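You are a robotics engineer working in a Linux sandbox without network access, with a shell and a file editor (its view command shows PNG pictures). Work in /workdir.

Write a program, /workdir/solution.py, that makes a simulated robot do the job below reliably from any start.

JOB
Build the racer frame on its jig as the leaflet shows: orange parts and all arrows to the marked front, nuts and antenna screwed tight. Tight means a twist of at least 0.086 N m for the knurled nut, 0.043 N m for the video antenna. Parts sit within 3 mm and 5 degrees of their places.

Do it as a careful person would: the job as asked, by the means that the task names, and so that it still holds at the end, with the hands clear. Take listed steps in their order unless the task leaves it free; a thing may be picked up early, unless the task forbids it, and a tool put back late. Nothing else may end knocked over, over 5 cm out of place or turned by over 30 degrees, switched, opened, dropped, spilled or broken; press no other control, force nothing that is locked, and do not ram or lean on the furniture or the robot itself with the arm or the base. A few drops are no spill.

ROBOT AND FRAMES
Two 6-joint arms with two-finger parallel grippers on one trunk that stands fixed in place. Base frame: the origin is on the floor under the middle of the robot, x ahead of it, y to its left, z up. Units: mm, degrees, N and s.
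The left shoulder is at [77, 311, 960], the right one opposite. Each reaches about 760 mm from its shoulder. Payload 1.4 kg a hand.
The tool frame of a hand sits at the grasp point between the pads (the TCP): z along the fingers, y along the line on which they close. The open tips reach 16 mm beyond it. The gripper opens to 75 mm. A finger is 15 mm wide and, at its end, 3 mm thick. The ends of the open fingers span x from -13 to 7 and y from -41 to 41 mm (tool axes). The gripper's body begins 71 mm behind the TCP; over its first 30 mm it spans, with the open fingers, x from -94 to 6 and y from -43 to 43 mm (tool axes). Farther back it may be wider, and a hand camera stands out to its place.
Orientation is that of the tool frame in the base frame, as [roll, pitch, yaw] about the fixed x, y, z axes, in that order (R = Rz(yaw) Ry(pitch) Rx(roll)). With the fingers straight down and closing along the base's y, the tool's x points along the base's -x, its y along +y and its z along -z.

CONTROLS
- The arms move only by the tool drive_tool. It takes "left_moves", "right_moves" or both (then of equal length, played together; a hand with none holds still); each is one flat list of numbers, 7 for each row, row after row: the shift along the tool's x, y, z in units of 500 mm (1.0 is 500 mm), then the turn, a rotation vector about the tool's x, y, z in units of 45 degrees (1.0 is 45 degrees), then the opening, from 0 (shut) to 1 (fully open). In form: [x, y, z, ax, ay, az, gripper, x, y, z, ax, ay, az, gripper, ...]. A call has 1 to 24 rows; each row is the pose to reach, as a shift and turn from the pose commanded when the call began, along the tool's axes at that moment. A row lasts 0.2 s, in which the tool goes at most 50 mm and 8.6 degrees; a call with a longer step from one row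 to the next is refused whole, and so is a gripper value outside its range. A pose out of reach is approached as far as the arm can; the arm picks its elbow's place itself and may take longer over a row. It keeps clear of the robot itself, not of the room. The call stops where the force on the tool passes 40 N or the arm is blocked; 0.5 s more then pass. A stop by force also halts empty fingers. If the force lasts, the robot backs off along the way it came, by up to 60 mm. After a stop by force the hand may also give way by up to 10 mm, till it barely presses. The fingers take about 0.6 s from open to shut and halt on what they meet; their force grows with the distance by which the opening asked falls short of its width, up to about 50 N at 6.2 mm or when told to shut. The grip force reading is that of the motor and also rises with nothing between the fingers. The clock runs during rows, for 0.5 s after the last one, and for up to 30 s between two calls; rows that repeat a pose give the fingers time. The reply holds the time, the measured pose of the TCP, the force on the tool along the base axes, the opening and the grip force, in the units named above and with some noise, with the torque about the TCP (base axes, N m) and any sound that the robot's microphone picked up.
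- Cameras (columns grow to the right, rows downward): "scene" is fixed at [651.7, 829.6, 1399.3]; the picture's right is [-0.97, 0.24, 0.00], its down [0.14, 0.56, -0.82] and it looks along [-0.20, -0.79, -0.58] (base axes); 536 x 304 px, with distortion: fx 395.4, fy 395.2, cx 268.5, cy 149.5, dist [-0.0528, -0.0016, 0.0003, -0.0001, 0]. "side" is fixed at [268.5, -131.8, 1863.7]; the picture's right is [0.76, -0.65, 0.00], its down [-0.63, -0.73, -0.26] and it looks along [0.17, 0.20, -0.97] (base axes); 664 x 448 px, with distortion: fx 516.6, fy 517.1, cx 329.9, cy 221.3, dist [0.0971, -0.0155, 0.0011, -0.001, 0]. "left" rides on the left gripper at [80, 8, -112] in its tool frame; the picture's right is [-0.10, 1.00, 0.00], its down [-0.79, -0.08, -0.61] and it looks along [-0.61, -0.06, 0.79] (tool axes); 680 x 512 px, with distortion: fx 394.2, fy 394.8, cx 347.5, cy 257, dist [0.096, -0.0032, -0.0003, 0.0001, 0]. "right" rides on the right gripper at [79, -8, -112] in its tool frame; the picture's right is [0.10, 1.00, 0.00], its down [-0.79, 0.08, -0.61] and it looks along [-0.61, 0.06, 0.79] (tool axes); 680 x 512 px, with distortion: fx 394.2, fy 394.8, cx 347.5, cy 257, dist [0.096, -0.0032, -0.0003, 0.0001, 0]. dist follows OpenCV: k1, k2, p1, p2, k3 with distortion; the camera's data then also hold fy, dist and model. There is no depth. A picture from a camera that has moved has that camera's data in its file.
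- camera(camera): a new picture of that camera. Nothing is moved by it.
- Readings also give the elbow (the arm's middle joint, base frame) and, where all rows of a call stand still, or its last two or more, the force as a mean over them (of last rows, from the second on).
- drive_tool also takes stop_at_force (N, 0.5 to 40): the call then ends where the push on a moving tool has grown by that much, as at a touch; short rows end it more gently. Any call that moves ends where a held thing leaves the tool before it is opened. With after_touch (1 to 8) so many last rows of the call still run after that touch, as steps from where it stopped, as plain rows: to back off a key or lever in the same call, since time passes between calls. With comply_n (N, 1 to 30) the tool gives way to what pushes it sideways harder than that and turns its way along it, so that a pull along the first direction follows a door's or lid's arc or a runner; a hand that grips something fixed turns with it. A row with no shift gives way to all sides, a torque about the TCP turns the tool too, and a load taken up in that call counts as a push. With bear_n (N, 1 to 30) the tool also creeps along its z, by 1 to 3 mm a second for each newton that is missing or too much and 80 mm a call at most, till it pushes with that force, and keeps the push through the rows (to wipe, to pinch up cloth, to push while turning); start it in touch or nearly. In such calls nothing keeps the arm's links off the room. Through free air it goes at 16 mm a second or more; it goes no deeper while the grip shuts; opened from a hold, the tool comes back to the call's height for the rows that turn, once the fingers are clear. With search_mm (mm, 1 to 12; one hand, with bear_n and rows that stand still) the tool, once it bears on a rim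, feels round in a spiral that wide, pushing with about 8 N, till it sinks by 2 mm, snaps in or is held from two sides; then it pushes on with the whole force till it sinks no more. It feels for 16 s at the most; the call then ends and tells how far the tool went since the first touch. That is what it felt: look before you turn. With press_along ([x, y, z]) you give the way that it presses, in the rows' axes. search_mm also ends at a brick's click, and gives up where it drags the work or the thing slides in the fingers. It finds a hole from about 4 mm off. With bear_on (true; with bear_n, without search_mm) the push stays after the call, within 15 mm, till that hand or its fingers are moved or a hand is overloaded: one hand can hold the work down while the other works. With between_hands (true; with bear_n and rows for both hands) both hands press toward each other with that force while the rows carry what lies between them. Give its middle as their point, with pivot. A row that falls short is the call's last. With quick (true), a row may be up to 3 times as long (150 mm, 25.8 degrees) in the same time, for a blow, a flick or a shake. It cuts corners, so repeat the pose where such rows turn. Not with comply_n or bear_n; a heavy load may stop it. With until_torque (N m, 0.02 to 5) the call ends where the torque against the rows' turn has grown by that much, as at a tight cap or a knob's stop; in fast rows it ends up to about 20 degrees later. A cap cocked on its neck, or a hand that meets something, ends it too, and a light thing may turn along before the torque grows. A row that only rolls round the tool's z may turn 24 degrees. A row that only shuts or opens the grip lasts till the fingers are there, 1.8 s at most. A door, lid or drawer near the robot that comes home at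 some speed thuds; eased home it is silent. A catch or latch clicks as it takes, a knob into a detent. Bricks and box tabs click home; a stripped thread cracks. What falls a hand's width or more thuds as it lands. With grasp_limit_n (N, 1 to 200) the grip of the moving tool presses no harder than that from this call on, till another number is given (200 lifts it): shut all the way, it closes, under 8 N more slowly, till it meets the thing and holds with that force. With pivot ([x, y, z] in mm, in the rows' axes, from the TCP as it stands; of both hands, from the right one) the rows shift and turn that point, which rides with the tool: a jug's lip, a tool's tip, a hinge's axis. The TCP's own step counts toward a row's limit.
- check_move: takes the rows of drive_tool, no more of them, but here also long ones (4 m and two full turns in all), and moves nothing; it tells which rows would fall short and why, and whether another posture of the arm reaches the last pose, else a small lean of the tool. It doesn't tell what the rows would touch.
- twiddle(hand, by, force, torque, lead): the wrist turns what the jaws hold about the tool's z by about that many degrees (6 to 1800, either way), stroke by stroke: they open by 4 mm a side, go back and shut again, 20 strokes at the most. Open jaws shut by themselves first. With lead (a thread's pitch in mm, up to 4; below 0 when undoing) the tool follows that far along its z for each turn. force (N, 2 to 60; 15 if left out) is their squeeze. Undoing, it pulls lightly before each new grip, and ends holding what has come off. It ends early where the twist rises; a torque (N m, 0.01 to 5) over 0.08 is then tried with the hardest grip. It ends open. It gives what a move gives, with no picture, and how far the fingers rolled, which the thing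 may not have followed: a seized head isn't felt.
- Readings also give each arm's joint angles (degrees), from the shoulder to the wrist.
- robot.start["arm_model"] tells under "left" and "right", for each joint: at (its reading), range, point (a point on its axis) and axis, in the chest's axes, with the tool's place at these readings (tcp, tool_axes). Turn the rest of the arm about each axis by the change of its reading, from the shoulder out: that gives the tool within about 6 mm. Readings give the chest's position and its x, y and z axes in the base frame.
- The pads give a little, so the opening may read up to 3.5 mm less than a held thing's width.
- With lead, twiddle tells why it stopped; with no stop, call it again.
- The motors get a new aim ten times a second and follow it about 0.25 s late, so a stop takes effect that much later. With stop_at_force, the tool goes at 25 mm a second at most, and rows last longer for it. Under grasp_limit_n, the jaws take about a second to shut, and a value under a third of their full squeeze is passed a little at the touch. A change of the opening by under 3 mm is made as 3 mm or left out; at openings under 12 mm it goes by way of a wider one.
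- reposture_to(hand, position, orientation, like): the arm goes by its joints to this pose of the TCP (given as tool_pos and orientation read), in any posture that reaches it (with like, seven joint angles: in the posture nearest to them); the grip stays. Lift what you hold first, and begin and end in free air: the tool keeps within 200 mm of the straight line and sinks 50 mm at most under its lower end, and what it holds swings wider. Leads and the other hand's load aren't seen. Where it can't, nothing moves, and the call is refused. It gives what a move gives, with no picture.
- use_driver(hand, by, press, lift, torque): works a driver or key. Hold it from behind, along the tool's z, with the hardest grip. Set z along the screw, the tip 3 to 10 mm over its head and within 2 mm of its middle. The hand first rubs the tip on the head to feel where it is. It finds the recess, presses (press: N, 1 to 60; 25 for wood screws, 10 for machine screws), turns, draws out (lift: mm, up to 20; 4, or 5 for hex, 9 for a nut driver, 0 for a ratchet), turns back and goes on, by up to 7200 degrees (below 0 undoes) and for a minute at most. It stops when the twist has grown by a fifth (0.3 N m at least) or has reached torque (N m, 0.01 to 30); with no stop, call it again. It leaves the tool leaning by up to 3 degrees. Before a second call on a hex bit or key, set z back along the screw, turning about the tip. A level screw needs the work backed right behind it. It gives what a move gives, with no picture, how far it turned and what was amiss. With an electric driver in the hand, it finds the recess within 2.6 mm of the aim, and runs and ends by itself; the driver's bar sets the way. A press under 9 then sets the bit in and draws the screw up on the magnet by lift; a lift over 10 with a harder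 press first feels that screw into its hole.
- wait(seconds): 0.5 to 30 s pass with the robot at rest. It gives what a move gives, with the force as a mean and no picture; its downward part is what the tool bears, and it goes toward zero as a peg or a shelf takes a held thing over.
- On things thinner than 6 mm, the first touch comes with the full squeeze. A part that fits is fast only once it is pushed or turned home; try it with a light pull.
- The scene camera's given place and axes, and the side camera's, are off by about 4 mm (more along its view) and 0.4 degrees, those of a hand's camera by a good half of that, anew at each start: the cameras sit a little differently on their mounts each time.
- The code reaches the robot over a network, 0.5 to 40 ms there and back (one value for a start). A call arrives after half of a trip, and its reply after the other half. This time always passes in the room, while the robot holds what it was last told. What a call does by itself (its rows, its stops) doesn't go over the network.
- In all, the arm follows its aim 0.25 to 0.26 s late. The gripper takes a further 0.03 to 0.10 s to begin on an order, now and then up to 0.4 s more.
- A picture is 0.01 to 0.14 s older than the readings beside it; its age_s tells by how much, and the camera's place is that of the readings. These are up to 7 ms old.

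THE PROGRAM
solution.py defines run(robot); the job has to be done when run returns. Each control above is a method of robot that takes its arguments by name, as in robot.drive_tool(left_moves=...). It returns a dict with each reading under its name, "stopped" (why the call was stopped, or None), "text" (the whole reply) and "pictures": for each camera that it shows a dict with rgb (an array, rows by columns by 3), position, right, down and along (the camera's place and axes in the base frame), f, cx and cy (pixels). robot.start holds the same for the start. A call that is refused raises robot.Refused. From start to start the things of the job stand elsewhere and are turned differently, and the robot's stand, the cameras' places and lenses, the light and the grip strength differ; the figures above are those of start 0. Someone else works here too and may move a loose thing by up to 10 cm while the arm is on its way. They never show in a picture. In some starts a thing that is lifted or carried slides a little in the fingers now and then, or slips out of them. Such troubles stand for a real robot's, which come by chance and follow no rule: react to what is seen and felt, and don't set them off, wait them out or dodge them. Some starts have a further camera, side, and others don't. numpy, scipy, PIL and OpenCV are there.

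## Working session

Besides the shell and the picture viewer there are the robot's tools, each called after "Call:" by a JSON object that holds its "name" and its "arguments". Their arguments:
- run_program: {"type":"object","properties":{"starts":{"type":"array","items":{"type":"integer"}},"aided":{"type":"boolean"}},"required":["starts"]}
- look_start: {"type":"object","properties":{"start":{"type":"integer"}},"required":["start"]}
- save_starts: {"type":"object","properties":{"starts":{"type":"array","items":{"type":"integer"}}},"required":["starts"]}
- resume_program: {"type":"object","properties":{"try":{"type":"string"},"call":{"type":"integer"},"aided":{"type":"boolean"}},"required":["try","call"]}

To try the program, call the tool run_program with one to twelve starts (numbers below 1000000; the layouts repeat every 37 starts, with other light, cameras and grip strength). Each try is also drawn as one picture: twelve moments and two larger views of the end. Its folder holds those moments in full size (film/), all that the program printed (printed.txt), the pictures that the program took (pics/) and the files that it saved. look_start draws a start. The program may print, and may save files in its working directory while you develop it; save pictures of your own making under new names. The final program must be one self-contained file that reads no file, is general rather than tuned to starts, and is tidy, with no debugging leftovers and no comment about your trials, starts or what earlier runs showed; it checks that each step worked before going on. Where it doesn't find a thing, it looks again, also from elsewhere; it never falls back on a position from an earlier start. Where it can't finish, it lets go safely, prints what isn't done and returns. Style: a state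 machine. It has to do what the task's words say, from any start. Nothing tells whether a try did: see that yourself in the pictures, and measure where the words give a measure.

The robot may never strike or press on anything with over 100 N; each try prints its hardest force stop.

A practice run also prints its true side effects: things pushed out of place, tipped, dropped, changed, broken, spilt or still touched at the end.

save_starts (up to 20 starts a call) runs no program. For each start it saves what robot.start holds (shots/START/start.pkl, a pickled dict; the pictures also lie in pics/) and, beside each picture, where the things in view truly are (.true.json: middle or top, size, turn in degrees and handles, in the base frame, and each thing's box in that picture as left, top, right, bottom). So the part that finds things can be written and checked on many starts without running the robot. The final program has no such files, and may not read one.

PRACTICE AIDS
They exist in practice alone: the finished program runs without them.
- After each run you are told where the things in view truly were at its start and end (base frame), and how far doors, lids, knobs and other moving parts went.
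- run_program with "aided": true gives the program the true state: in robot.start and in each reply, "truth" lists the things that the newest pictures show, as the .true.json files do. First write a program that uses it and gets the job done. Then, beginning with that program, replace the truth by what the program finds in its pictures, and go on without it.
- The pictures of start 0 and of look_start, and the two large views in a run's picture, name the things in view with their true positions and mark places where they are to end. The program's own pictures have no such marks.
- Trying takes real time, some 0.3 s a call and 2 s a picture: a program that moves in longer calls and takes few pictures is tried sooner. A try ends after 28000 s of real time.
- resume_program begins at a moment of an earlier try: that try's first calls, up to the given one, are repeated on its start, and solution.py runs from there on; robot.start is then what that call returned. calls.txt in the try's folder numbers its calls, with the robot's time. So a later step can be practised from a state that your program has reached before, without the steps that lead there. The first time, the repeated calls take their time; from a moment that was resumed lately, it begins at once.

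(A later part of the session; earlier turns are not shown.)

```bash
cd /workdir; ls; ls src dev runs; wc -l src/*.py dev/*.py
```

```text
dev
pics
runs
shots
solution.py
src
start0
view
dev:
__pycache__
ba.py
base0.py
build.py
cfg.json
fake.py
hook.py
kin0.py
lib0.py
m.py
mont.py
note.py
origins.json
poses.pkl
poses2.pkl
rect0.py
rp.py
sol.py
summ.py
t1.py
t10.py
t11.py
t2.py
t20.py
t21.py
t22.py
t23.py
t24.py
t25.py
t26.py
t27.py
t28.py
t3.py
t4.py
t5.py
t6.py
t7.py
t8.py
t9.py
tools.py
x_ctl.py
x_ctl2.py
x_reach.py

runs:
003_start3
004_start21
005_start21
006_start21
007_start16
007_start24
007_start27
007_start34
008_start2
009_start0
009_start1
010_start0
010_start21
011_start0
012_start0
012_start10
012_start16
012_start21
013_start0
013_start1

src:
10_geom.py
20_models.py
30_vision.py
40_arm.py
50_kinds.py
60_world.py
70_plan.py
75_skills.py
80_job.py
   324 src/10_geom.py
   197 src/20_models.py
   320 src/30_vision.py
   263 src/40_arm.py
    95 src/50_kinds.py
   278 src/60_world.py
   267 src/70_plan.py
   147 src/75_skills.py
   112 src/80_job.py
   104 dev/ba.py
    31 dev/base0.py
     8 dev/build.py
    34 dev/fake.py
    76 dev/hook.py
    44 dev/kin0.py
    38 dev/lib0.py
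    14 dev/m.py
    17 dev/mont.py
    25 dev/note.py
    30 dev/rect0.py
    16 dev/rp.py
  2028 dev/sol.py
    22 dev/summ.py
    21 dev/t1.py
    30 dev/t10.py
     9 dev/t11.py
    25 dev/t2.py
     7 dev/t20.py
     5 dev/t21.py
    21 dev/t22.py
    19 dev/t23.py
    16 dev/t24.py
     6 dev/t25.py
    15 dev/t26.py
    10 dev/t27.py
    11 dev/t28.py
    15 dev/t3.py
    33 dev/t4.py
    33 dev/t5.py
     6 dev/t6.py
    15 dev/t7.py
    29 dev/t8.py
    15 dev/t9.py
    41 dev/tools.py
    41 dev/x_ctl.py
    29 dev/x_ctl2.py
     9 dev/x_reach.py
  4951 total
```

```bash
cd /workdir; cat src/10_geom.py src/20_models.py
```

```text
"""Builds the racer frame on its jig.

Every picture of a hand camera is matched against edge models of the board and the parts.
That gives the true pose of the hand, of the part it holds and of the pins it goes onto.
The world frame is the board's: origin on its top under the middle of the frame, x to the
frame's tail, z up. Poses are 4x4 matrices, twists are (shift in mm, turn in radians).
"""
import itertools
import math

import cv2
import numpy as np
from scipy.spatial import ConvexHull, cKDTree

cv2.setNumThreads(1)
RNG = np.random.default_rng(0)
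DEG = math.pi / 180
UP = np.array([0.0, 0.0, 1.0])


# ---------------------------------------------------------------- poses

def unit(v):
    v = np.asarray(v, float)
    return v / np.maximum(np.linalg.norm(v, axis=-1, keepdims=True), 1e-12)


def norm(v):
    return float(np.linalg.norm(v))


def wrap(degrees):
    return (degrees + 180) % 360 - 180


def rotation(vector):
    return cv2.Rodrigues(np.asarray(vector, float))[0]


def rotvec(R):
    axis = np.array([R[2, 1] - R[1, 2], R[0, 2] - R[2, 0], R[1, 0] - R[0, 1]]) / 2
    sine, cosine = norm(axis), (np.trace(R) - 1) / 2
    if cosine < -0.99:
        return cv2.Rodrigues(np.ascontiguousarray(R))[0].ravel()
    return axis * (math.atan2(sine, cosine) / sine if sine > 1e-9 else 1.0)


def pose(p=(0, 0, 0), R=None):
    T = np.eye(4)
    T[:3, 3] = p
    if R is not None:
        T[:3, :3] = R
    return T


def shift(x=0.0, y=0.0, z=0.0):
    return pose((x, y, z))


def turn(x=0.0, y=0.0, z=0.0):
    """Turns about the fixed x, y and z axes in that order, in degrees."""
    return pose(R=rotation([0, 0, z * DEG]) @ rotation([0, y * DEG, 0]) @ rotation([x * DEG, 0, 0]))


def inv(T):
    return pose(-T[:3, :3].T @ T[:3, 3], T[:3, :3].T)


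def apply(T, points):
    return np.asarray(points) @ T[:3, :3].T + T[:3, 3]


def twist(T):
    return np.concatenate([T[:3, 3], rotvec(T[:3, :3])])


def untwist(v):
    return pose(v[:3], rotation(v[3:]))


def blend(A, B, share):
    return A @ untwist(share * twist(inv(A) @ B))


def skew(v):
    return np.array([[0, -v[2], v[1]], [v[2], 0, -v[0]], [-v[1], v[0], 0]])


def adjoint(T):
    """Carries a twist from T's own frame to the frame that T is given in."""
    A = np.zeros((6, 6))
    A[:3, :3] = A[3:, 3:] = T[:3, :3]
    A[:3, 3:] = skew(T[:3, 3]) @ T[:3, :3]
    return A


def carry(cov, T):
    A = adjoint(T)
    return A @ cov @ A.T


def spread(mm, degrees):
    """Covariance of a twist from its standard deviations."""
    return np.diag(np.concatenate([np.ones(3) * mm, np.ones(3) * degrees * DEG]) ** 2)


def heading(T):
    return math.degrees(math.atan2(T[1, 0], T[0, 0]))


def lean(T):
    return math.degrees(math.acos(np.clip(T[2, 2], -1, 1)))


def angle_between(A, B):
    return math.degrees(norm(rotvec(A[:3, :3].T @ B[:3, :3])))


# ---------------------------------------------------------------- edge models

def circle(r, n=24, at=(0, 0), phase=0.0):
    a = (np.arange(n) + phase) * 2 * math.pi / n
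    return np.stack([at[0] + r * np.cos(a), at[1] + r * np.sin(a)], 1)


def rounded(corners, n=4):
    """Outline through corners (x, y, radius), each rounded off with its radius."""
    corners = np.asarray(corners, float)
    points = []
    for before, here, after in zip(np.roll(corners, 1, 0), corners, np.roll(corners, -1, 0)):
        a, b = unit(before[:2] - here[:2]), unit(after[:2] - here[:2])
        if here[2] == 0:
            points.append(here[:2])
            continue
        half = math.acos(np.clip(a @ b, -1, 1)) / 2
        centre = here[:2] + unit(a + b) * here[2] / math.sin(half)
        ends = [here[:2] + d * here[2] / math.tan(half) - centre for d in (a, b)]
        first = math.atan2(ends[0][1], ends[0][0])
        sweep = wrap(math.degrees(math.atan2(ends[1][1], ends[1][0]) - first)) * DEG
        for t in first + sweep * np.linspace(0, 1, n + 1):
            points.append(centre + here[2] * np.array([math.cos(t), math.sin(t)]))
    return np.array(points)


def oblong(x0, x1, y0, y1, r=0.0):
    return rounded([(x1, y0, r), (x1, y1, r), (x0, y1, r), (x0, y0, r)], 3)


def mirrored(half):
    """Completes an outline from its y > 0 half, listed from +x to -x."""
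    half = np.array(half, float)
    return np.vstack([half, half[::-1] * [1, -1, 1][:half.shape[1]]])


def quartered(quarter):
    """Completes an outline from its quarter with x, y > 0."""
    return mirrored(quarter + [(-x, *rest) for x, *rest in quarter[::-1]])


def softened(outline):
    """Cuts an outline's corners, twice."""
    for _ in range(2):
        after = np.roll(outline, -1, 0)
        outline = np.stack([0.75 * outline + 0.25 * after, 0.25 * outline + 0.75 * after], 1).reshape(-1, 2)
    return outline


def level(outline, z):
    return np.column_stack([outline, np.full(len(outline), float(z))])


def pieces(length, step):
    return np.maximum(1, np.round(length / step)).astype(int)


class Solid:
    """A convex lump that hides what lies behind it and that the hands must keep out of."""

    def __init__(self, points):
        hull = ConvexHull(points)
        self.points = points[hull.vertices]
        self.planes = np.unique(np.round(hull.equations, 3), axis=0)
        self.centre = (points.min(0) + points.max(0)) / 2
        self.radius = np.linalg.norm(points - self.centre, axis=1).max()


class Shape:
    """Sampled edges, coloured surface spots and convex solids of one rigid thing.

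    An edge row holds its point, its direction, the normals of its two faces and whether
    it shows only in outline. A spot row holds its point, its normal and its colour.
    """

    def __init__(self, step=1.5):
        self.step = step
        self.edges = np.zeros((0, 13))
        self.spots = np.zeros((0, 7))
        self.solids = []

    def _sample(self, a, b, n1, n2, smooth, step):
        count = pieces(np.linalg.norm(b - a, axis=1), step or self.step)
        i = np.repeat(np.arange(len(a)), count)
        t = np.concatenate([(np.arange(c) + 0.5) / c for c in count])[:, None]
        rows = np.column_stack([a[i] + (b - a)[i] * t, unit(b - a)[i], n1[i], n2[i], smooth[i]])
        self.edges = np.vstack([self.edges, rows])

    def loft(self, rings, colour=None, T=np.eye(4), step=None, convex=True):
        """A body through rings of equally many points, counter-clockwise from the last."""
        rings = apply(T, np.array(rings))
        ahead = np.roll(rings, -1, 1)
        sides = unit(np.cross(ahead[:-1] - rings[1:], ahead[1:] - rings[:-1]))
        caps = unit(np.cross(rings, ahead).sum(1))
        faces = np.concatenate([-caps[0] + 0 * sides[:1], sides, caps[-1] + 0 * sides[:1]])
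        groups = ((rings, ahead, faces[:-1], faces[1:]),
                  (rings[:-1], rings[1:], np.roll(sides, 1, 1), sides))
        for group in groups:
            a, b, n1, n2 = (g.reshape(-1, 3) for g in group)
            self._sample(a, b, n1, n2, (n1 * n2).sum(1) > 0.6, step)
        if convex:
            self.lump(rings[:, ::max(1, rings.shape[1] // 12)].reshape(-1, 3))
        if colour is not None:
            self._cover(rings, ahead, sides, caps, colour, convex)

    def _cover(self, rings, ahead, sides, caps, colour, convex):
        a, b, c, d = (g.reshape(-1, 3) for g in (rings[:-1], ahead[:-1], rings[1:], ahead[1:]))
        normals = sides.reshape(-1, 3)
        if convex:
            for ring, after, cap in ((rings[0], ahead[0], -caps[0]), (rings[-1], ahead[-1], caps[-1])):
                middle = ring * 0 + ring.mean(0)
                a, b, c, d = (np.vstack(p) for p in ((a, ring), (b, after), (c, middle), (d, middle)))
                normals = np.vstack([normals, ring * 0 + cap])
        area = np.linalg.norm(np.cross(d - a, c - b), axis=1) / 2
        count = int(np.clip(area.sum() / 14, 6, 200))
        i = np.searchsorted(np.cumsum(area), (np.arange(count) + 0.5) / count * area.sum())
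        u, v = (0.15 + 0.7 * (np.arange(count)[:, None] * k % 1) for k in (0.7549, 0.5698))
        points = (a[i] * (1 - u) + b[i] * u) * (1 - v) + (c[i] * (1 - u) + d[i] * u) * v
        self.paint(points, colour, normals[i])

    def prism(self, outline, z0, z1, colour=None, bevel=0.0, **more):
        rings = [level(outline, z0), level(outline, z1)]
        if bevel:
            small = (outline - outline.mean(0)) * (1 - 2 * bevel / np.ptp(outline, axis=0)) + outline.mean(0)
            rings = [level(small, z0), level(outline, z0 + bevel), level(outline, z1 - bevel), level(small, z1)]
        self.loft(rings, colour, **more)

    def lathe(self, profile, colour=None, at=(0, 0), n=24, **more):
        self.loft([level(circle(r, n, at), z) for r, z in profile], colour, **more)

    def line(self, outline, z, T=np.eye(4), step=None):
        """A closed line on a face that looks along z: a print, a hole's rim."""
        a = apply(T, level(outline, z))
        normal = a * 0 + T[:3, 2]
        self._sample(a, np.roll(a, -1, 0), normal, normal, np.zeros(len(a)), step)

    def add(self, other, T):
        """Takes in another shape, placed at T."""
        self.edges = np.vstack([self.edges, move_edges(other.edges, T)])
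        self.spots = np.vstack([self.spots, move_spots(other.spots, T)])
        for solid in other.solids:
            self.lump(apply(T, solid.points))

    def cloud(self, solids=None, step=2.5):
        """Points all over the solids' faces, about that far apart."""
        points = []
        for solid in solids or self.solids:
            for corners in solid.points[ConvexHull(solid.points).simplices]:
                lengths = np.linalg.norm(corners - np.roll(corners, 1, 0), axis=1)
                a, b, c = np.roll(corners, 1 - int(lengths.argmin()), 0)
                u, v = (g.reshape(-1, 1) for g in np.meshgrid(
                    *(np.linspace(0, 1, 2 + int(2 * n / step)) for n in (lengths.min(), lengths.max()))))
                points.append((a * (1 - u) + b * u) * (1 - v) + c * v)
        points = np.vstack(points)
        return points[np.unique(np.round(points / step), axis=0, return_index=True)[1]]

    def lump(self, points):
        self.solids.append(Solid(np.asarray(points, float)))

    def slab(self, outline, z0, z1):
        self.lump(np.vstack([level(outline, z0), level(outline, z1)]))

    def paint(self, points, colour, normal=UP):
        rows = np.column_stack([points, points * 0 + normal, np.full(len(points), colour)])
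        self.spots = np.vstack([self.spots, rows])

    def fill(self, outline, z, colour, step=4.0):
        """Colours the inside of an outline on a level face."""
        lo, hi = outline.min(0), outline.max(0)
        grid = itertools.product(*(np.arange(a + step / 3, b, step) for a, b in zip(lo, hi)))
        contour = outline.astype(np.float32)
        inside = [p for p in grid if cv2.pointPolygonTest(contour, p, True) > step / 5]
        self.paint(level(np.array(inside), z), colour)


def move_edges(edges, T):
    R = T[:3, :3].T
    return np.column_stack([apply(T, edges[:, :3]), edges[:, 3:6] @ R, edges[:, 6:9] @ R,
                            edges[:, 9:12] @ R, edges[:, 12]])


def move_spots(spots, T):
    return np.column_stack([apply(T, spots[:, :3]), spots[:, 3:6] @ T[:3, :3].T, spots[:, 6]])


def hidden(points, bodies, margin=-0.3):
    """Which points (camera frame) lie behind a solid of the bodies [(shape, pose), ...]."""
    out = np.zeros(len(points), bool)
    distance = np.linalg.norm(points, axis=1)
    rays = points / distance[:, None]
    for shape, T in bodies if len(points) else ():
        local, eye = apply(inv(T), points), inv(T)[:3, 3]
        centres = apply(T, [s.centre for s in shape.solids])
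        along = rays @ centres.T
        radii = np.array([s.radius for s in shape.solids]) + max(margin, 0)
        near = ((centres ** 2).sum(1) - along ** 2 < radii ** 2) & (along - radii < distance[:, None])
        for k in np.flatnonzero(near.any(0)):
            i = np.flatnonzero(near[:, k] & ~out)
            planes = shape.solids[k].planes
            here = local[i] @ planes[:, :3].T + planes[:, 3] - margin
            there = planes[:, :3] @ eye + planes[:, 3] - margin
            t = here / (here - there + 1e-9)
            enter = np.where(here > 0, np.where(there > 0, 2, t), 0).max(1)
            leave = np.where((there > 0) & (here <= 0), t, 1).min(1)
            out[i] = enter < leave
    return out


# ---------------------------------------------------------------- the things

ORANGE, BLUE, PURPLE, GREEN, RED, GOLD, GREY, WHITE, MAT, WOOD = range(10)
CORNERS = np.array([(1, 1), (-1, 1), (-1, -1), (1, -1)])
INNER, OUTER = 15.25, 28
RAILS = ([(-154.6, 93.9, y, 8) for y in (195.75, 277.53)]
         + [(10, 100, y + side * 13, 8) for y in (-163, -267) for side in (1, -1)]
         + [(-51, -19, y + side * INNER, 7) for y in (-163, -239) for side in (1, -1)])
PEG = (-35, -300)


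def arrow(tip, neck, tail, wide, narrow):
    return np.array([(tip, 0), (neck, -wide), (neck, -narrow), (tail, -narrow),
                     (tail, narrow), (neck, narrow), (neck, wide)])


def board_shape():
    s = Shape(2)
    s.prism(oblong(-179.46, 119.44, -339.34, 339.18, 6.95), -11, 0, step=9)
    s.fill(oblong(-178, 118, -338, 338), 0, WOOD, 30)
    s.paint(level(np.array([(x, y) for x in (-200, 135) for y in range(-330, 340, 30)]
                           + [(x, y) for y in (-360, 360) for x in range(-180, 130, 20)]), -11), MAT)
    for corner in CORNERS:
        s.prism(circle(10.93, 24, corner * 80), 0, 19.77, WHITE)
    for end in (turn(), turn(z=180)):
        wall, side, top = 72.73, 20.78, 19.84
        s.prism(oblong(wall, 77.7, -side, side), 0, top, WHITE, T=end, step=3)
        cheek = oblong(52.26, wall, 15.5, side)
        for outline in (cheek, cheek[::-1] * [1, -1]):
            s.prism(outline, 0, top, T=end, step=3)
    s.slab(oblong(-72, 72, -15, 15), 0, 18)
    for x0, x1, y, top in RAILS:
        s.prism(oblong(x0, x1, y - 4, y + 4), 0, top, step=6)
    s.slab(circle(1.5, 6, PEG), 0, 7)
    return s


def base_shape():
    s = Shape(1.5)
    outline = softened(quartered([(72.6, 13.08), (72.51, 15.4), (66, 15.69), (50, 15.01), (40.45, 14.41), (35.88, 35.34), (22.56, 36.56), (10.18, 20.38)]))
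    s.prism(outline, 18, 20, convex=False)
    s.fill(outline, 20, GREY, 8)
    s.line(arrow(-69.75, -63.28, -58.44, 5.44, 2.0), 20)
    s.slab(oblong(-72, 72, -15, 15), 18, 20)
    s.slab(oblong(-30, 30, -21, 21), 18, 20)
    for x in (1, -1):
        s.slab(np.vstack([circle(8, 8, (x * OUTER, y)) for y in (OUTER, -OUTER)]), 18, 20)
    for corner in CORNERS:
        thick, thin_pin = 1.99, 1.49
        s.lathe([(thick, 20), (thick, 60.34), (1.07, 62.47)], at=corner * OUTER, n=12, step=2)
        s.lathe([(thin_pin, 20), (thin_pin, 47.58), (0.82, 49.43)], at=corner * INNER, n=12, step=2)
    return s


def finger_shape(side):
    """The finger on the tool's +y or -y side, with its pad at y = 0."""
    s = Shape(1.5)
    rings = [level(oblong(x0, x1, *sorted((side * inside, side * outside))), z) for z, x0, x1, inside, outside in (
        (-62, -62.0, 7.56, 3.06, 25.94), (-45, -48.33, 5.84, 2.87, 21.44), (-28, -44.19, 6.03, 1.75, 13.99),
        (-8, -28.43, 5.02, 1.04, 7.17), (4, -16.22, 5.7, 0.09, 4.84), (13, -8.17, 5.69, 0.16, 3.15), (16, -5.35, 5.22, 0.21, 2.9))]
    s.loft(rings, convex=False)
    s.edges = s.edges[(np.abs(s.edges[:, 5]) > 0.3) & (s.edges[:, 2] > -48) | (s.edges[:, 2] > 14)]
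    for pair in zip(rings, rings[1:]):
        s.lump(np.vstack(pair))
    s.slab(oblong(-94, 8, *sorted((-side * 45, side * 28))), -86, -62)
    return s


def waisted_plate():
    s = Shape(1.5)
    outline = softened(quartered([(41.06, 19.41), (33.46, 37.08), (20.8, 34.66), (10.1, 20.53)]))
    s.prism(outline, 0, 2, convex=False)
    s.fill(outline, 2, GREY, 7)
    s.slab(oblong(-38, 38, -21, 21), 0, 2)
    for x in (1, -1):
        s.slab(outline[outline[:, 0] * x > 18][::2], 0, 2)
    for corner in CORNERS:
        s.line(circle(2.44, 12, corner * OUTER), 2)
    return s


def clamp_shape():
    s = waisted_plate()
    for corner in CORNERS:
        s.line(circle(1.89, 12, corner * INNER), 2)
    return s


def top_shape():
    s = waisted_plate()
    s.prism(rounded(quartered([(33.79, 10.5, 2), (15.13, 14.56, 0)])), 2, 3.71)
    return s


def circuit_board(half, colour, grommet):
    s = Shape(1.2)
    s.prism(oblong(-half, half, -half, half, 2.56), 3.85, 3.89, colour)
    for corner in CORNERS:
        s.lathe([(2.46, 0), (3.37, 7.23)], grommet, corner * INNER, 12)
        s.line(circle(1.76, 12, corner * INNER), 7.55)
    return s


def speed_shape():
    s = circuit_board(19.93, GREEN, PURPLE)
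    long, wide, top = 14.97, 11.05, 7.41
    s.prism(oblong(-long, long, -wide, wide, 1), 4.59, top, GREEN)
    mark = arrow(-13.25, -5.6, 0.04, 6.66, 2.44)
    s.line(mark, top)
    s.fill(mark, top, WHITE, 2)
    return s


def flight_shape():
    s = circuit_board(18.97, RED, WHITE)
    s.prism(oblong(-4.71, 4.45, 11.53, 18.9), 4.01, 7.36, WHITE)
    s.prism(oblong(-6.66, 6.38, -18.23, -13.15), 4.22, 7.17, WHITE)
    s.prism(oblong(13.59, 18.15, -6.44, 6.61), 7.1, 7.14, WHITE)
    s.prism(oblong(0.33, 11.34, -5.43, 5.58), 4.12, 5.57, GREY)
    mark = arrow(-17.41, -8.79, -2.1, 7.09, 2.66)
    s.line(mark, 4.27)
    s.fill(mark, 4.6, WHITE, 2)
    return s


def nut_shape():
    s = Shape(1)
    r, rim, bevel, top = 7.58, 6.82, 0.93, 10.07
    s.lathe([(rim, 0), (r, bevel), (r, top - bevel), (rim, top)], PURPLE)
    s.line(circle(1.96, 12), top)
    return s


def motor_shape(colour):
    """A motor arm along +x, with the motor's axis at the origin."""
    s = Shape(1.5)
    outline = softened(mirrored([(16.4, 4.88), (6.94, 12.24), (-11.81, 11.4), (-22.11, 6.02), (-35.35, 6.18), (-92.41, 6.26), (-97.59, 5.46), (-99.29, 2.17)]))
    s.prism(outline, 0, 5, convex=False)
    s.slab(oblong(-101, -10, -6, 6), 0, 5)
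    s.slab(circle(13, 12), 0, 5)
    bell, lid, shaft = 13.01, 21.62, 1.82
    s.lathe([(bell, 7.92), (bell, lid - 1), (12.58, lid)])
    s.paint(level(circle(bell, 40), 15), colour, level(circle(1, 40), 0))
    s.lathe([(shaft, lid + 2), (shaft, 40.01)], n=12)
    s.prism(oblong(-55.61, -24.61, -1, 1) * [1, 3.77], 5, 7.78, colour)
    s.fill(oblong(-100, -60, -6, 6), 5, GREY, 5)
    for x, r in ((OUTER, 1.75), (INNER, 1.31)):
        s.line(circle(r, 12, ((x - 80) * math.sqrt(2), 0)), 5)
    return s


def sleeved_mount(colour, way):
    """Two sleeves on the y axis, with wings that run along x (way: 1 or -1) to a body."""
    s = Shape(1.5)
    r, low, top, wing_low, wing_top, half = 5.34, 7.13, 30.67, 8.63, 28.34, 1.72
    for side in (1, -1):
        sleeve, root = np.array([0, side * OUTER]), np.array([way * 17.41, side * 11.65])
        s.lathe([(r, low), (r, top - 0.86), (r - 0.7, top)], colour, sleeve, 20)
        s.line(circle(2.96, 12, sleeve), top)
        along = root - sleeve
        T = pose((*sleeve, 0)) @ turn(z=math.degrees(math.atan2(along[1], along[0])))
        s.prism(oblong(r - 1, norm(along), -half, half), wing_low, wing_top, colour, T=T)
    return s


def cage_shape():
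    s = sleeved_mount(ORANGE, -1)
    cheek = rounded([(-15.49, 0, 1), (-15.65, 30.05, 2), (-36.56, 29.94, 3), (-42.09, 15.56, 3), (-40.53, 0, 1)], 2)
    inside, outside = 10.24, 13.89
    for z0, z1 in ((inside, outside), (-outside, -inside)):
        s.prism(cheek, z0, z1, ORANGE, T=turn(x=90))
    camera = shift(-26.87, 0, 15.29) @ turn(y=-66.83)
    s.prism(oblong(-9.06, 8.37, -1, 1) * [1, 9.5], -6.57, 7.17, GREY, T=camera)
    s.lathe([(7.34, 11.67), (7.47, 16.32)], GREY, n=16, T=camera)
    s.lathe([(5.8, 6.5), (6.0, 11.09)], n=16, T=camera)
    s.slab(oblong(-43, -16, -10, 10), 0, 2)
    return s


def tail_shape():
    s = sleeved_mount(BLUE, 1)
    half, top, stud = 13.79, 30.29, (32.93, 0)
    s.prism(oblong(15.99, 41.62, -half, half, 2.64), 0, top, BLUE)
    s.prism(circle(4.62, 6, stud), top, 31.63, GOLD)
    s.lathe([(3.21, 32.58), (3.14, 36.15), (2.11, 38.52)], GOLD, stud, 12)
    return s


def antenna_shape():
    s = Shape(1.2)
    foot, neck, stem, cap = 10.07, 33.94, 2.38, 8.28
    s.prism(circle(6.92, 6), 0, foot, GOLD)
    s.lathe([(stem, foot), (stem, neck)], GREY, n=12)
    s.lathe([(2.68, neck), (cap, 39.55), (cap, 51.06), (6.78, 54.03)], RED)
    return s
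```

```bash
cd /workdir; cat src/30_vision.py
```

```text
# ---------------------------------------------------------------- pictures

def thin(rows, most):
    return rows if len(rows) <= most else rows[np.linspace(0, len(rows) - 1, most).astype(int)]


def colour_maps(rgb):
    """For each colour, how well each pixel's hue and saturation go with it (0 to 255)."""
    hue, saturation, _ = cv2.split(cv2.cvtColor(rgb, cv2.COLOR_RGB2HSV_FULL))
    hues, saturations = (np.arange(256) * 360 / 256 + 30) % 360 - 30, np.arange(256) / 255
    bands = (((10, 16, 27, 32), (0.5, 0.64, 2, 3)), ((190, 203, 232, 242), (0.2, 0.35, 2, 3)),
             ((242, 255, 305, 329), (0.22, 0.36, 2, 3)), ((95, 112, 160, 175), (0.26, 0.38, 2, 3)),
             ((-25, -12, 10, 16), (0.22, 0.42, 2, 3)), ((28, 32, 48, 58), (0.46, 0.6, 2, 3)),
             ((-50, -40, 340, 350), (-2, -1, 0.17, 0.3)), ((-50, -40, 340, 350), (-2, -1, 0.24, 0.38)),
             ((50, 75, 170, 190), (0.06, 0.12, 0.3, 0.4)), ((23, 29, 46, 58), (0.16, 0.26, 0.52, 0.64)))
    maps = []
    for pair in bands:
        tables = (np.interp(x, band, (0, 255, 255, 0)).astype(np.uint8) for x, band in zip((hues, saturations), pair))
        maps.append(cv2.min(*(cv2.LUT(channel, table) for channel, table in zip((hue, saturation), tables))))
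    maps[GREY] = cv2.min(maps[GREY], 255 - maps[MAT])
    return np.array(maps)


class Guess:
    """A pose to be fitted to a picture, given in the frame of a parent or of the camera.

    After the fit, share tells how much of its outline the picture shows, tint how well
    the colours agree, and exposed how much of it should be in sight at all.
    """

    def __init__(self, shape, T, cov, parent=None):
        self.shape, self.parent = shape, parent
        self.T = self.prior = T
        self.cov = self.doubt = cov
        self.edges, self.spots = shape.edges[:0], shape.spots[:0]
        self.share = self.tint = self.exposed = 0.0

    @property
    def seen(self):
        return self.parent.T @ self.T if self.parent else self.T

    @property
    def quality(self):
        return self.share + 0.4 * self.tint


def facing(edges, T):
    """The edge rows of a thing at T (camera frame) that are turned to the camera."""
    sight = unit(edges[:, :3] - inv(T)[:3, 3])
    front1, front2 = ((sight * edges[:, k:k + 3]).sum(1) < 0 for k in (6, 9))
    keep = np.where(edges[:, 12] > 0, front1 != front2, front1 | front2)
    return edges[keep & (np.abs((sight * edges[:, 3:6]).sum(1)) < 0.985)]


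def facing_spots(spots, T):
    return spots[(unit(spots[:, :3] - inv(T)[:3, 3]) * spots[:, 3:6]).sum(1) < -0.12]


class View:
    """One picture with its lens, and the means to find edge models in it."""

    BINS = 8

    def __init__(self, picture):
        self.rgb = np.ascontiguousarray(picture["rgb"])
        self.height, self.width = self.rgb.shape[:2]
        self.focal = np.array([picture["f"], picture.get("fy", picture["f"])])
        self.centre = np.array([picture["cx"], picture["cy"]])
        self.dist = np.asarray(picture.get("dist", np.zeros(5)), float)
        axes = np.column_stack([picture["right"], picture["down"], picture["along"]])
        u, _, vt = np.linalg.svd(axes)
        self.given = pose(picture["position"], u @ vt)
        self.smooth = cv2.GaussianBlur(self.rgb.astype(np.float32), (0, 0), 0.7)
        self.fingers = []
        self._maps = {}
        self._colours = None
        steps = np.linalg.norm(self.smooth[2::3, 2::3] - self.smooth[:-2:3, :-2:3], axis=2)
        self.grain = max(1.0, float(np.percentile(steps, 35)))

    def project(self, points):
        depth = np.maximum(points[..., 2], 1.0)
        x, y = np.clip(points[..., 0] / depth, -2, 2), np.clip(points[..., 1] / depth, -2, 2)
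        k1, k2, p1, p2 = self.dist[:4]
        r = x * x + y * y
        gain = 1 + r * (k1 + k2 * r)
        u = x * gain + 2 * p1 * x * y + p2 * (r + 2 * x * x)
        v = y * gain + 2 * p2 * x * y + p1 * (r + 2 * y * y)
        return np.stack([u, v], -1) * self.focal + self.centre

    def rays(self, pixels):
        K = np.array([[self.focal[0], 0, self.centre[0]], [0, self.focal[1], self.centre[1]], [0, 0, 1]])
        flat = cv2.undistortPoints(np.asarray(pixels, float).reshape(-1, 1, 2), K, self.dist)[:, 0]
        return np.column_stack([flat, np.ones(len(flat))])

    def within(self, points, border=4):
        uv = self.project(points)
        return ((points[..., 2] > 30) & (uv[..., 0] > border) & (uv[..., 0] < self.width - border)
                & (uv[..., 1] > border) & (uv[..., 1] < self.height - border))

    def uncovered(self, points, bodies):
        keep = self.within(points)
        keep[keep] = ~hidden(points[keep], self.fingers, 0.8)
        keep[keep] = ~hidden(points[keep], bodies)
        return keep

    def sight(self, guess, bodies):
        """Picks the edges and spots of a guess that this picture should show."""
        T = guess.seen
        edges, spots = facing(guess.shape.edges, T), facing_spots(guess.shape.spots, T)
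        rows = np.vstack([edges[:, :3], spots[:, :3]])
        own = self.within(apply(T, rows))
        if own.any():
            own = ~hidden(apply(T, rows), [(guess.shape, T)])
        keep = own.copy()
        keep[own] = self.uncovered(apply(T, rows[own]), bodies)
        guess.edges, guess.spots = edges[keep[:len(edges)]], spots[keep[len(edges):]]
        guess.exposed = len(guess.edges) / max(1, own[:len(edges)].sum())

    def outline(self, edges, T):
        """Pixels of the edge rows, and their unit normals in the picture."""
        points = apply(T, edges[:, :3])
        uv = self.project(points)
        along = unit(self.project(points + 0.1 * edges[:, 3:6] @ T[:3, :3].T) - uv)
        return uv, along[:, ::-1] * [1, -1]

    def contrast(self, step, brightness):
        return step / (self.grain + 0.03 * brightness + 1.0)

    def edge_map(self, blur):
        """For each direction, how near each pixel is to such an edge; clutter counts less from afar."""
        if 0 not in self._maps:
            gx, gy = (cv2.Sobel(self.smooth, cv2.CV_32F, *d, scale=0.25) for d in ((1, 0), (0, 1)))
            ones = np.ones((1, 3), np.float32)
            xx, yy, xy = (cv2.transform(g, ones) for g in (gx * gx, gy * gy, gx * gy))
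            size, angle = cv2.cartToPolar(xx - yy, 2 * xy)
            strength = self.contrast(np.sqrt(size), cv2.transform(self.smooth, ones / 3))
            strength = np.clip((strength - 1.2) / 3.5, 0, 1)
            maps = [strength * np.clip(np.cos(angle - np.float32(2 * math.pi * k / self.BINS)), 0, 1) ** 2
                    for k in range(self.BINS)]
            self._maps[0] = (255 * np.array(maps)).astype(np.uint8)
        if blur not in self._maps:
            disc = cv2.getStructuringElement(cv2.MORPH_ELLIPSE, (2 * blur - 1,) * 2)
            maps = np.array([cv2.blur(cv2.dilate(m, disc), (2 * blur + 1,) * 2) for m in self._maps[0]])
            if blur > 4:
                maps = np.clip(maps - np.float32(0.7) * maps.mean(0, dtype=np.float32), 0, 255).astype(np.uint8)
            self._maps[blur] = maps
        return self._maps[blur]

    def lookup(self, maps, layer, uv):
        u = np.clip(uv[..., 0] + 0.5, 0, self.width - 1).astype(np.int32)
        v = np.clip(uv[..., 1] + 0.5, 0, self.height - 1).astype(np.int32)
        return maps[layer, v, u] / np.float32(255)

    def layers(self, edges, T):
        normal = self.outline(edges, T)[1]
        return np.round(np.arctan2(normal[:, 1], normal[:, 0]) / math.pi * self.BINS).astype(int) % self.BINS

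    def sweep(self, shape, T, shifts, blur):
        """Agreement with the picture of a thing at T, slid by each of some pixel shifts."""
        edges, spots = thin(facing(shape.edges, T), 110), thin(facing_spots(shape.spots, T), 50)
        at_edges, at_spots = (self.project(apply(T, rows[:, :3])) + shifts[:, None] for rows in (edges, spots))
        return (self.lookup(self.edge_map(blur), self.layers(edges, T), at_edges).mean(1)
                + self.lookup(self.colours(), spots[:, 6].astype(int), at_spots).mean(1))

    def peaks(self, colour, radius, most):
        """The middles of the strongest patches of a colour that are about so many pixels wide."""
        small = cv2.resize(self.colours()[colour], None, fx=0.5, fy=0.5, interpolation=cv2.INTER_AREA)
        dense = cv2.GaussianBlur(small.astype(np.float32), (0, 0), max(0.7, radius / 4))
        size = 2 * max(1, int(radius / 2)) + 1
        v, u = np.nonzero((dense >= cv2.dilate(dense, np.ones((size, size)))) & (dense > 28))
        order = np.argsort(-dense[v, u])[:400]
        return self.distinct(2.0 * np.column_stack([u, v])[order] + 0.5, np.eye(2), radius, most).reshape(-1, 2)

    def scores(self, edges, spots, T, twists, blur):
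        """Agreement with the picture of the poses T * twists."""
        w = twists[:, 3:]
        angle = np.linalg.norm(w, axis=1)[:, None, None] + 1e-9
        K = np.cross(np.eye(3), w[:, None, :]) / angle
        R = (T[:3, :3] @ (np.eye(3) + np.sin(angle) * K + (1 - np.cos(angle)) * K @ K)).astype(np.float32)
        t = apply(T, twists[:, :3]).astype(np.float32)[:, None]

        def pixels(rows):
            return self.project(rows[:, :3].astype(np.float32) @ R.transpose(0, 2, 1) + t)

        score = self.lookup(self.edge_map(blur), self.layers(edges, T), pixels(edges)).mean(1)
        if len(spots):
            tint = self.lookup(self.colours(), spots[:, 6].astype(int), pixels(spots)).mean(1)
            score = score + tint * min(1, 0.15 * blur + 0.2)
        return score

    def search(self, edges, spots, T, cov, count=600, keep=3):
        """The best few poses within a covariance, from rounds of ever finer random tries."""
        cells = np.column_stack([self.project(apply(T, edges[:, :3])) // 9, self.layers(edges, T) // 2])
        sparse = thin(edges[np.sort(np.unique(cells, axis=0, return_index=True)[1])], 160)
        edges, spots = thin(edges, 160), thin(spots, 60)
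        root = np.linalg.cholesky(cov)
        J = self.jacobian(edges, T, None).reshape(-1, 6)
        reach = math.sqrt(np.mean((J @ root) ** 2) * 6)
        precision = J.T @ J / len(J)
        white = RNG.standard_normal((count, 6))
        white[0] = 0
        blurs = [b for b in (16, 8, 4, 2, 1) if b <= max(1, reach / 1.5)]
        for blur in blurs + [1]:
            value = np.concatenate([self.scores(sparse if blur > 4 else edges, spots, T, w @ root.T, blur)
                                    for w in np.array_split(white, 1 + len(white) // 600)])
            order = np.argsort(-value + 0.002 * (white ** 2).sum(1))
            best = self.distinct(white[order], root.T @ precision @ root, blur, 12)
            local = np.linalg.cholesky(np.linalg.inv(4 * np.eye(6) + 3 * root.T @ precision @ root / blur ** 2))
            white = np.vstack([best, np.repeat(best, 30, 0) + RNG.standard_normal((30 * len(best), 6)) @ local.T])
        return [T @ untwist(root @ w) for w in self.distinct(best, root.T @ precision @ root, 2, keep)]

    @staticmethod
    def distinct(ranked, metric, pixels, most):
        chosen = []
        while len(ranked) and len(chosen) < most:
            chosen.append(ranked[0])
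            d = ranked - ranked[0]
            ranked = ranked[((d @ metric) * d).sum(1) > (0.7 * pixels) ** 2]
        return np.array(chosen)

    def jacobian(self, edges, T, normal):
        """Pixel motion of the edge rows for a twist of T: along normals, or both ways."""
        if normal is None:
            return np.stack([self.jacobian(edges, T, np.tile(n, (len(edges), 1))) for n in np.eye(2)], 1)
        p = apply(T, edges[:, :3])
        depth = np.maximum(p[:, 2:], 1.0)
        g = np.column_stack([normal, -(normal * p[:, :2] / depth).sum(1)]) * self.focal[0] / depth @ T[:3, :3]
        return np.column_stack([g, np.cross(edges[:, :3], g)])

    def crossings(self, uv, normal, reach):
        """Where edges cross each normal within reach: offsets, and their strength (0 to 1)."""
        offsets = np.arange(-reach - 2, reach + 3)
        profile = 0
        for side in (-1.2, 0, 1.2):
            at = (uv + side * normal[:, ::-1] * [1, -1])[:, None] + offsets[:, None] * normal[:, None]
            profile = profile + cv2.remap(self.smooth, at.astype(np.float32), None, cv2.INTER_LINEAR,
                                          borderMode=cv2.BORDER_REPLICATE) / 3
        step = np.linalg.norm(profile[:, 2:] - profile[:, :-2], axis=2)
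        a, b, c = step[:, :-2], step[:, 1:-1], step[:, 2:]
        strength = np.clip((self.contrast(b, profile[:, 2:-2].mean(2)) - 1.0) / 3.5, 0, 1)
        strength *= (b >= a) & (b > c)
        return offsets[2:-2] + np.clip((c - a) / (2 * (2 * b - a - c) + 1e-6), -0.5, 0.5), strength

    def matches(self, edges, T, scale):
        """For each edge row: its normal, the way to the likeliest edge, and a weight."""
        uv, normal = self.outline(edges, T)
        offset, strength = self.crossings(uv, normal, int(2 * scale) + 2)
        weight = strength / (1 + (offset / scale) ** 2) ** 2
        i = np.arange(len(uv)), weight.argmax(1)
        offset, weight = offset[i], weight[i]
        if scale < 2 and len(uv) > 4:
            found = uv + offset[:, None] * normal
            rivals = cKDTree(uv).query(found, 4)[1]
            gaps = np.abs(((found[:, None] - uv[rivals]) * normal[rivals]).sum(2))
            parallel = np.abs((normal[rivals] * normal[:, None]).sum(2)) > 0.97
            close = np.linalg.norm(found[:, None] - uv[rivals], axis=2) < 4
            weight = weight * ~(parallel & close & (gaps < np.abs(offset)[:, None] - 0.4)).any(1)
        return normal, offset, weight

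    def refine(self, guesses, scales=(2.5, 1.6, 1.0, 0.8)):
        """Moves the guesses together onto the picture's edges, against their priors."""
        block = {guess: slice(6 * i, 6 * i + 6) for i, guess in enumerate(guesses)}
        size = 6 * len(guesses)
        stiffness = np.zeros((size, size))
        for guess, i in block.items():
            stiffness[i, i] = np.linalg.inv(guess.doubt)
        shown = [(guess, thin(guess.edges, 500)) for guess in guesses if len(guess.edges) > 5]
        if not shown:
            return
        for scale in scales:
            parts = []
            for guess, edges in shown:
                normal, offset, weight = self.matches(edges, guess.seen, scale)
                J = np.zeros((len(edges), size))
                J[:, block[guess]] = self.jacobian(edges, guess.seen, normal)
                if guess.parent in block:
                    J[:, block[guess.parent]] = J[:, block[guess]] @ adjoint(inv(guess.T))
                parts.append((J, offset, weight * (1 + (offset / scale) ** 2) ** 2,
                              np.full(len(edges), 4 / max(2.0, len(edges) / 80))))
            J, offset, strength, trust = (np.concatenate(p) for p in zip(*parts))
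            away = np.concatenate([twist(inv(guess.prior) @ guess.T) for guess in guesses])
            step = np.zeros(size)
            for _ in range(4):
                weight = trust * strength / (1 + ((offset - J @ step) / scale) ** 2) ** 2
                H = J.T @ (J * weight[:, None]) + stiffness
                step = np.linalg.solve(H, J.T @ (weight * offset) - stiffness @ away)
            for guess, i in block.items():
                guess.T = guess.T @ untwist(step[i])
        cov = np.linalg.inv(H)
        for guess, i in block.items():
            guess.cov = cov[i, i]
        for (guess, _), (J, offset, strength, _) in zip(shown, parts):
            guess.share = float(np.mean(np.sqrt(strength) * (np.abs(offset - J @ step) < 1.1)))
            if len(guess.spots):
                uv = self.project(apply(guess.seen, guess.spots[:, :3]))
                guess.tint = float(self.lookup(self.colours(), guess.spots[:, 6].astype(int), uv).mean())

    def locate(self, guess, bodies, count=500, keep=2, cov=None):
        """Searches and fits one guess alone, within its own doubt or a wider covariance."""
        cov = guess.doubt if cov is None else cov
        best = Guess(guess.shape, guess.seen, cov)
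        if len(guess.edges) < 12:
            return best
        tries = []
        for T in self.search(guess.edges, guess.spots, best.T, cov, count, keep):
            trial = Guess(guess.shape, best.T, cov)
            trial.T, trial.edges, trial.spots, trial.exposed = T, guess.edges, guess.spots, guess.exposed
            if bodies is not None:
                self.sight(trial, bodies)
            self.refine([trial], (2.0, 1.2, 0.8))
            away = twist(inv(trial.prior) @ trial.T)
            tries.append((trial.quality - 0.002 * away @ np.linalg.solve(cov, away), trial))
        return max(tries, key=lambda t: t[0])[1]

    def colours(self):
        if self._colours is None:
            self._colours = colour_maps(self.smooth.astype(np.uint8))
        return self._colours
```

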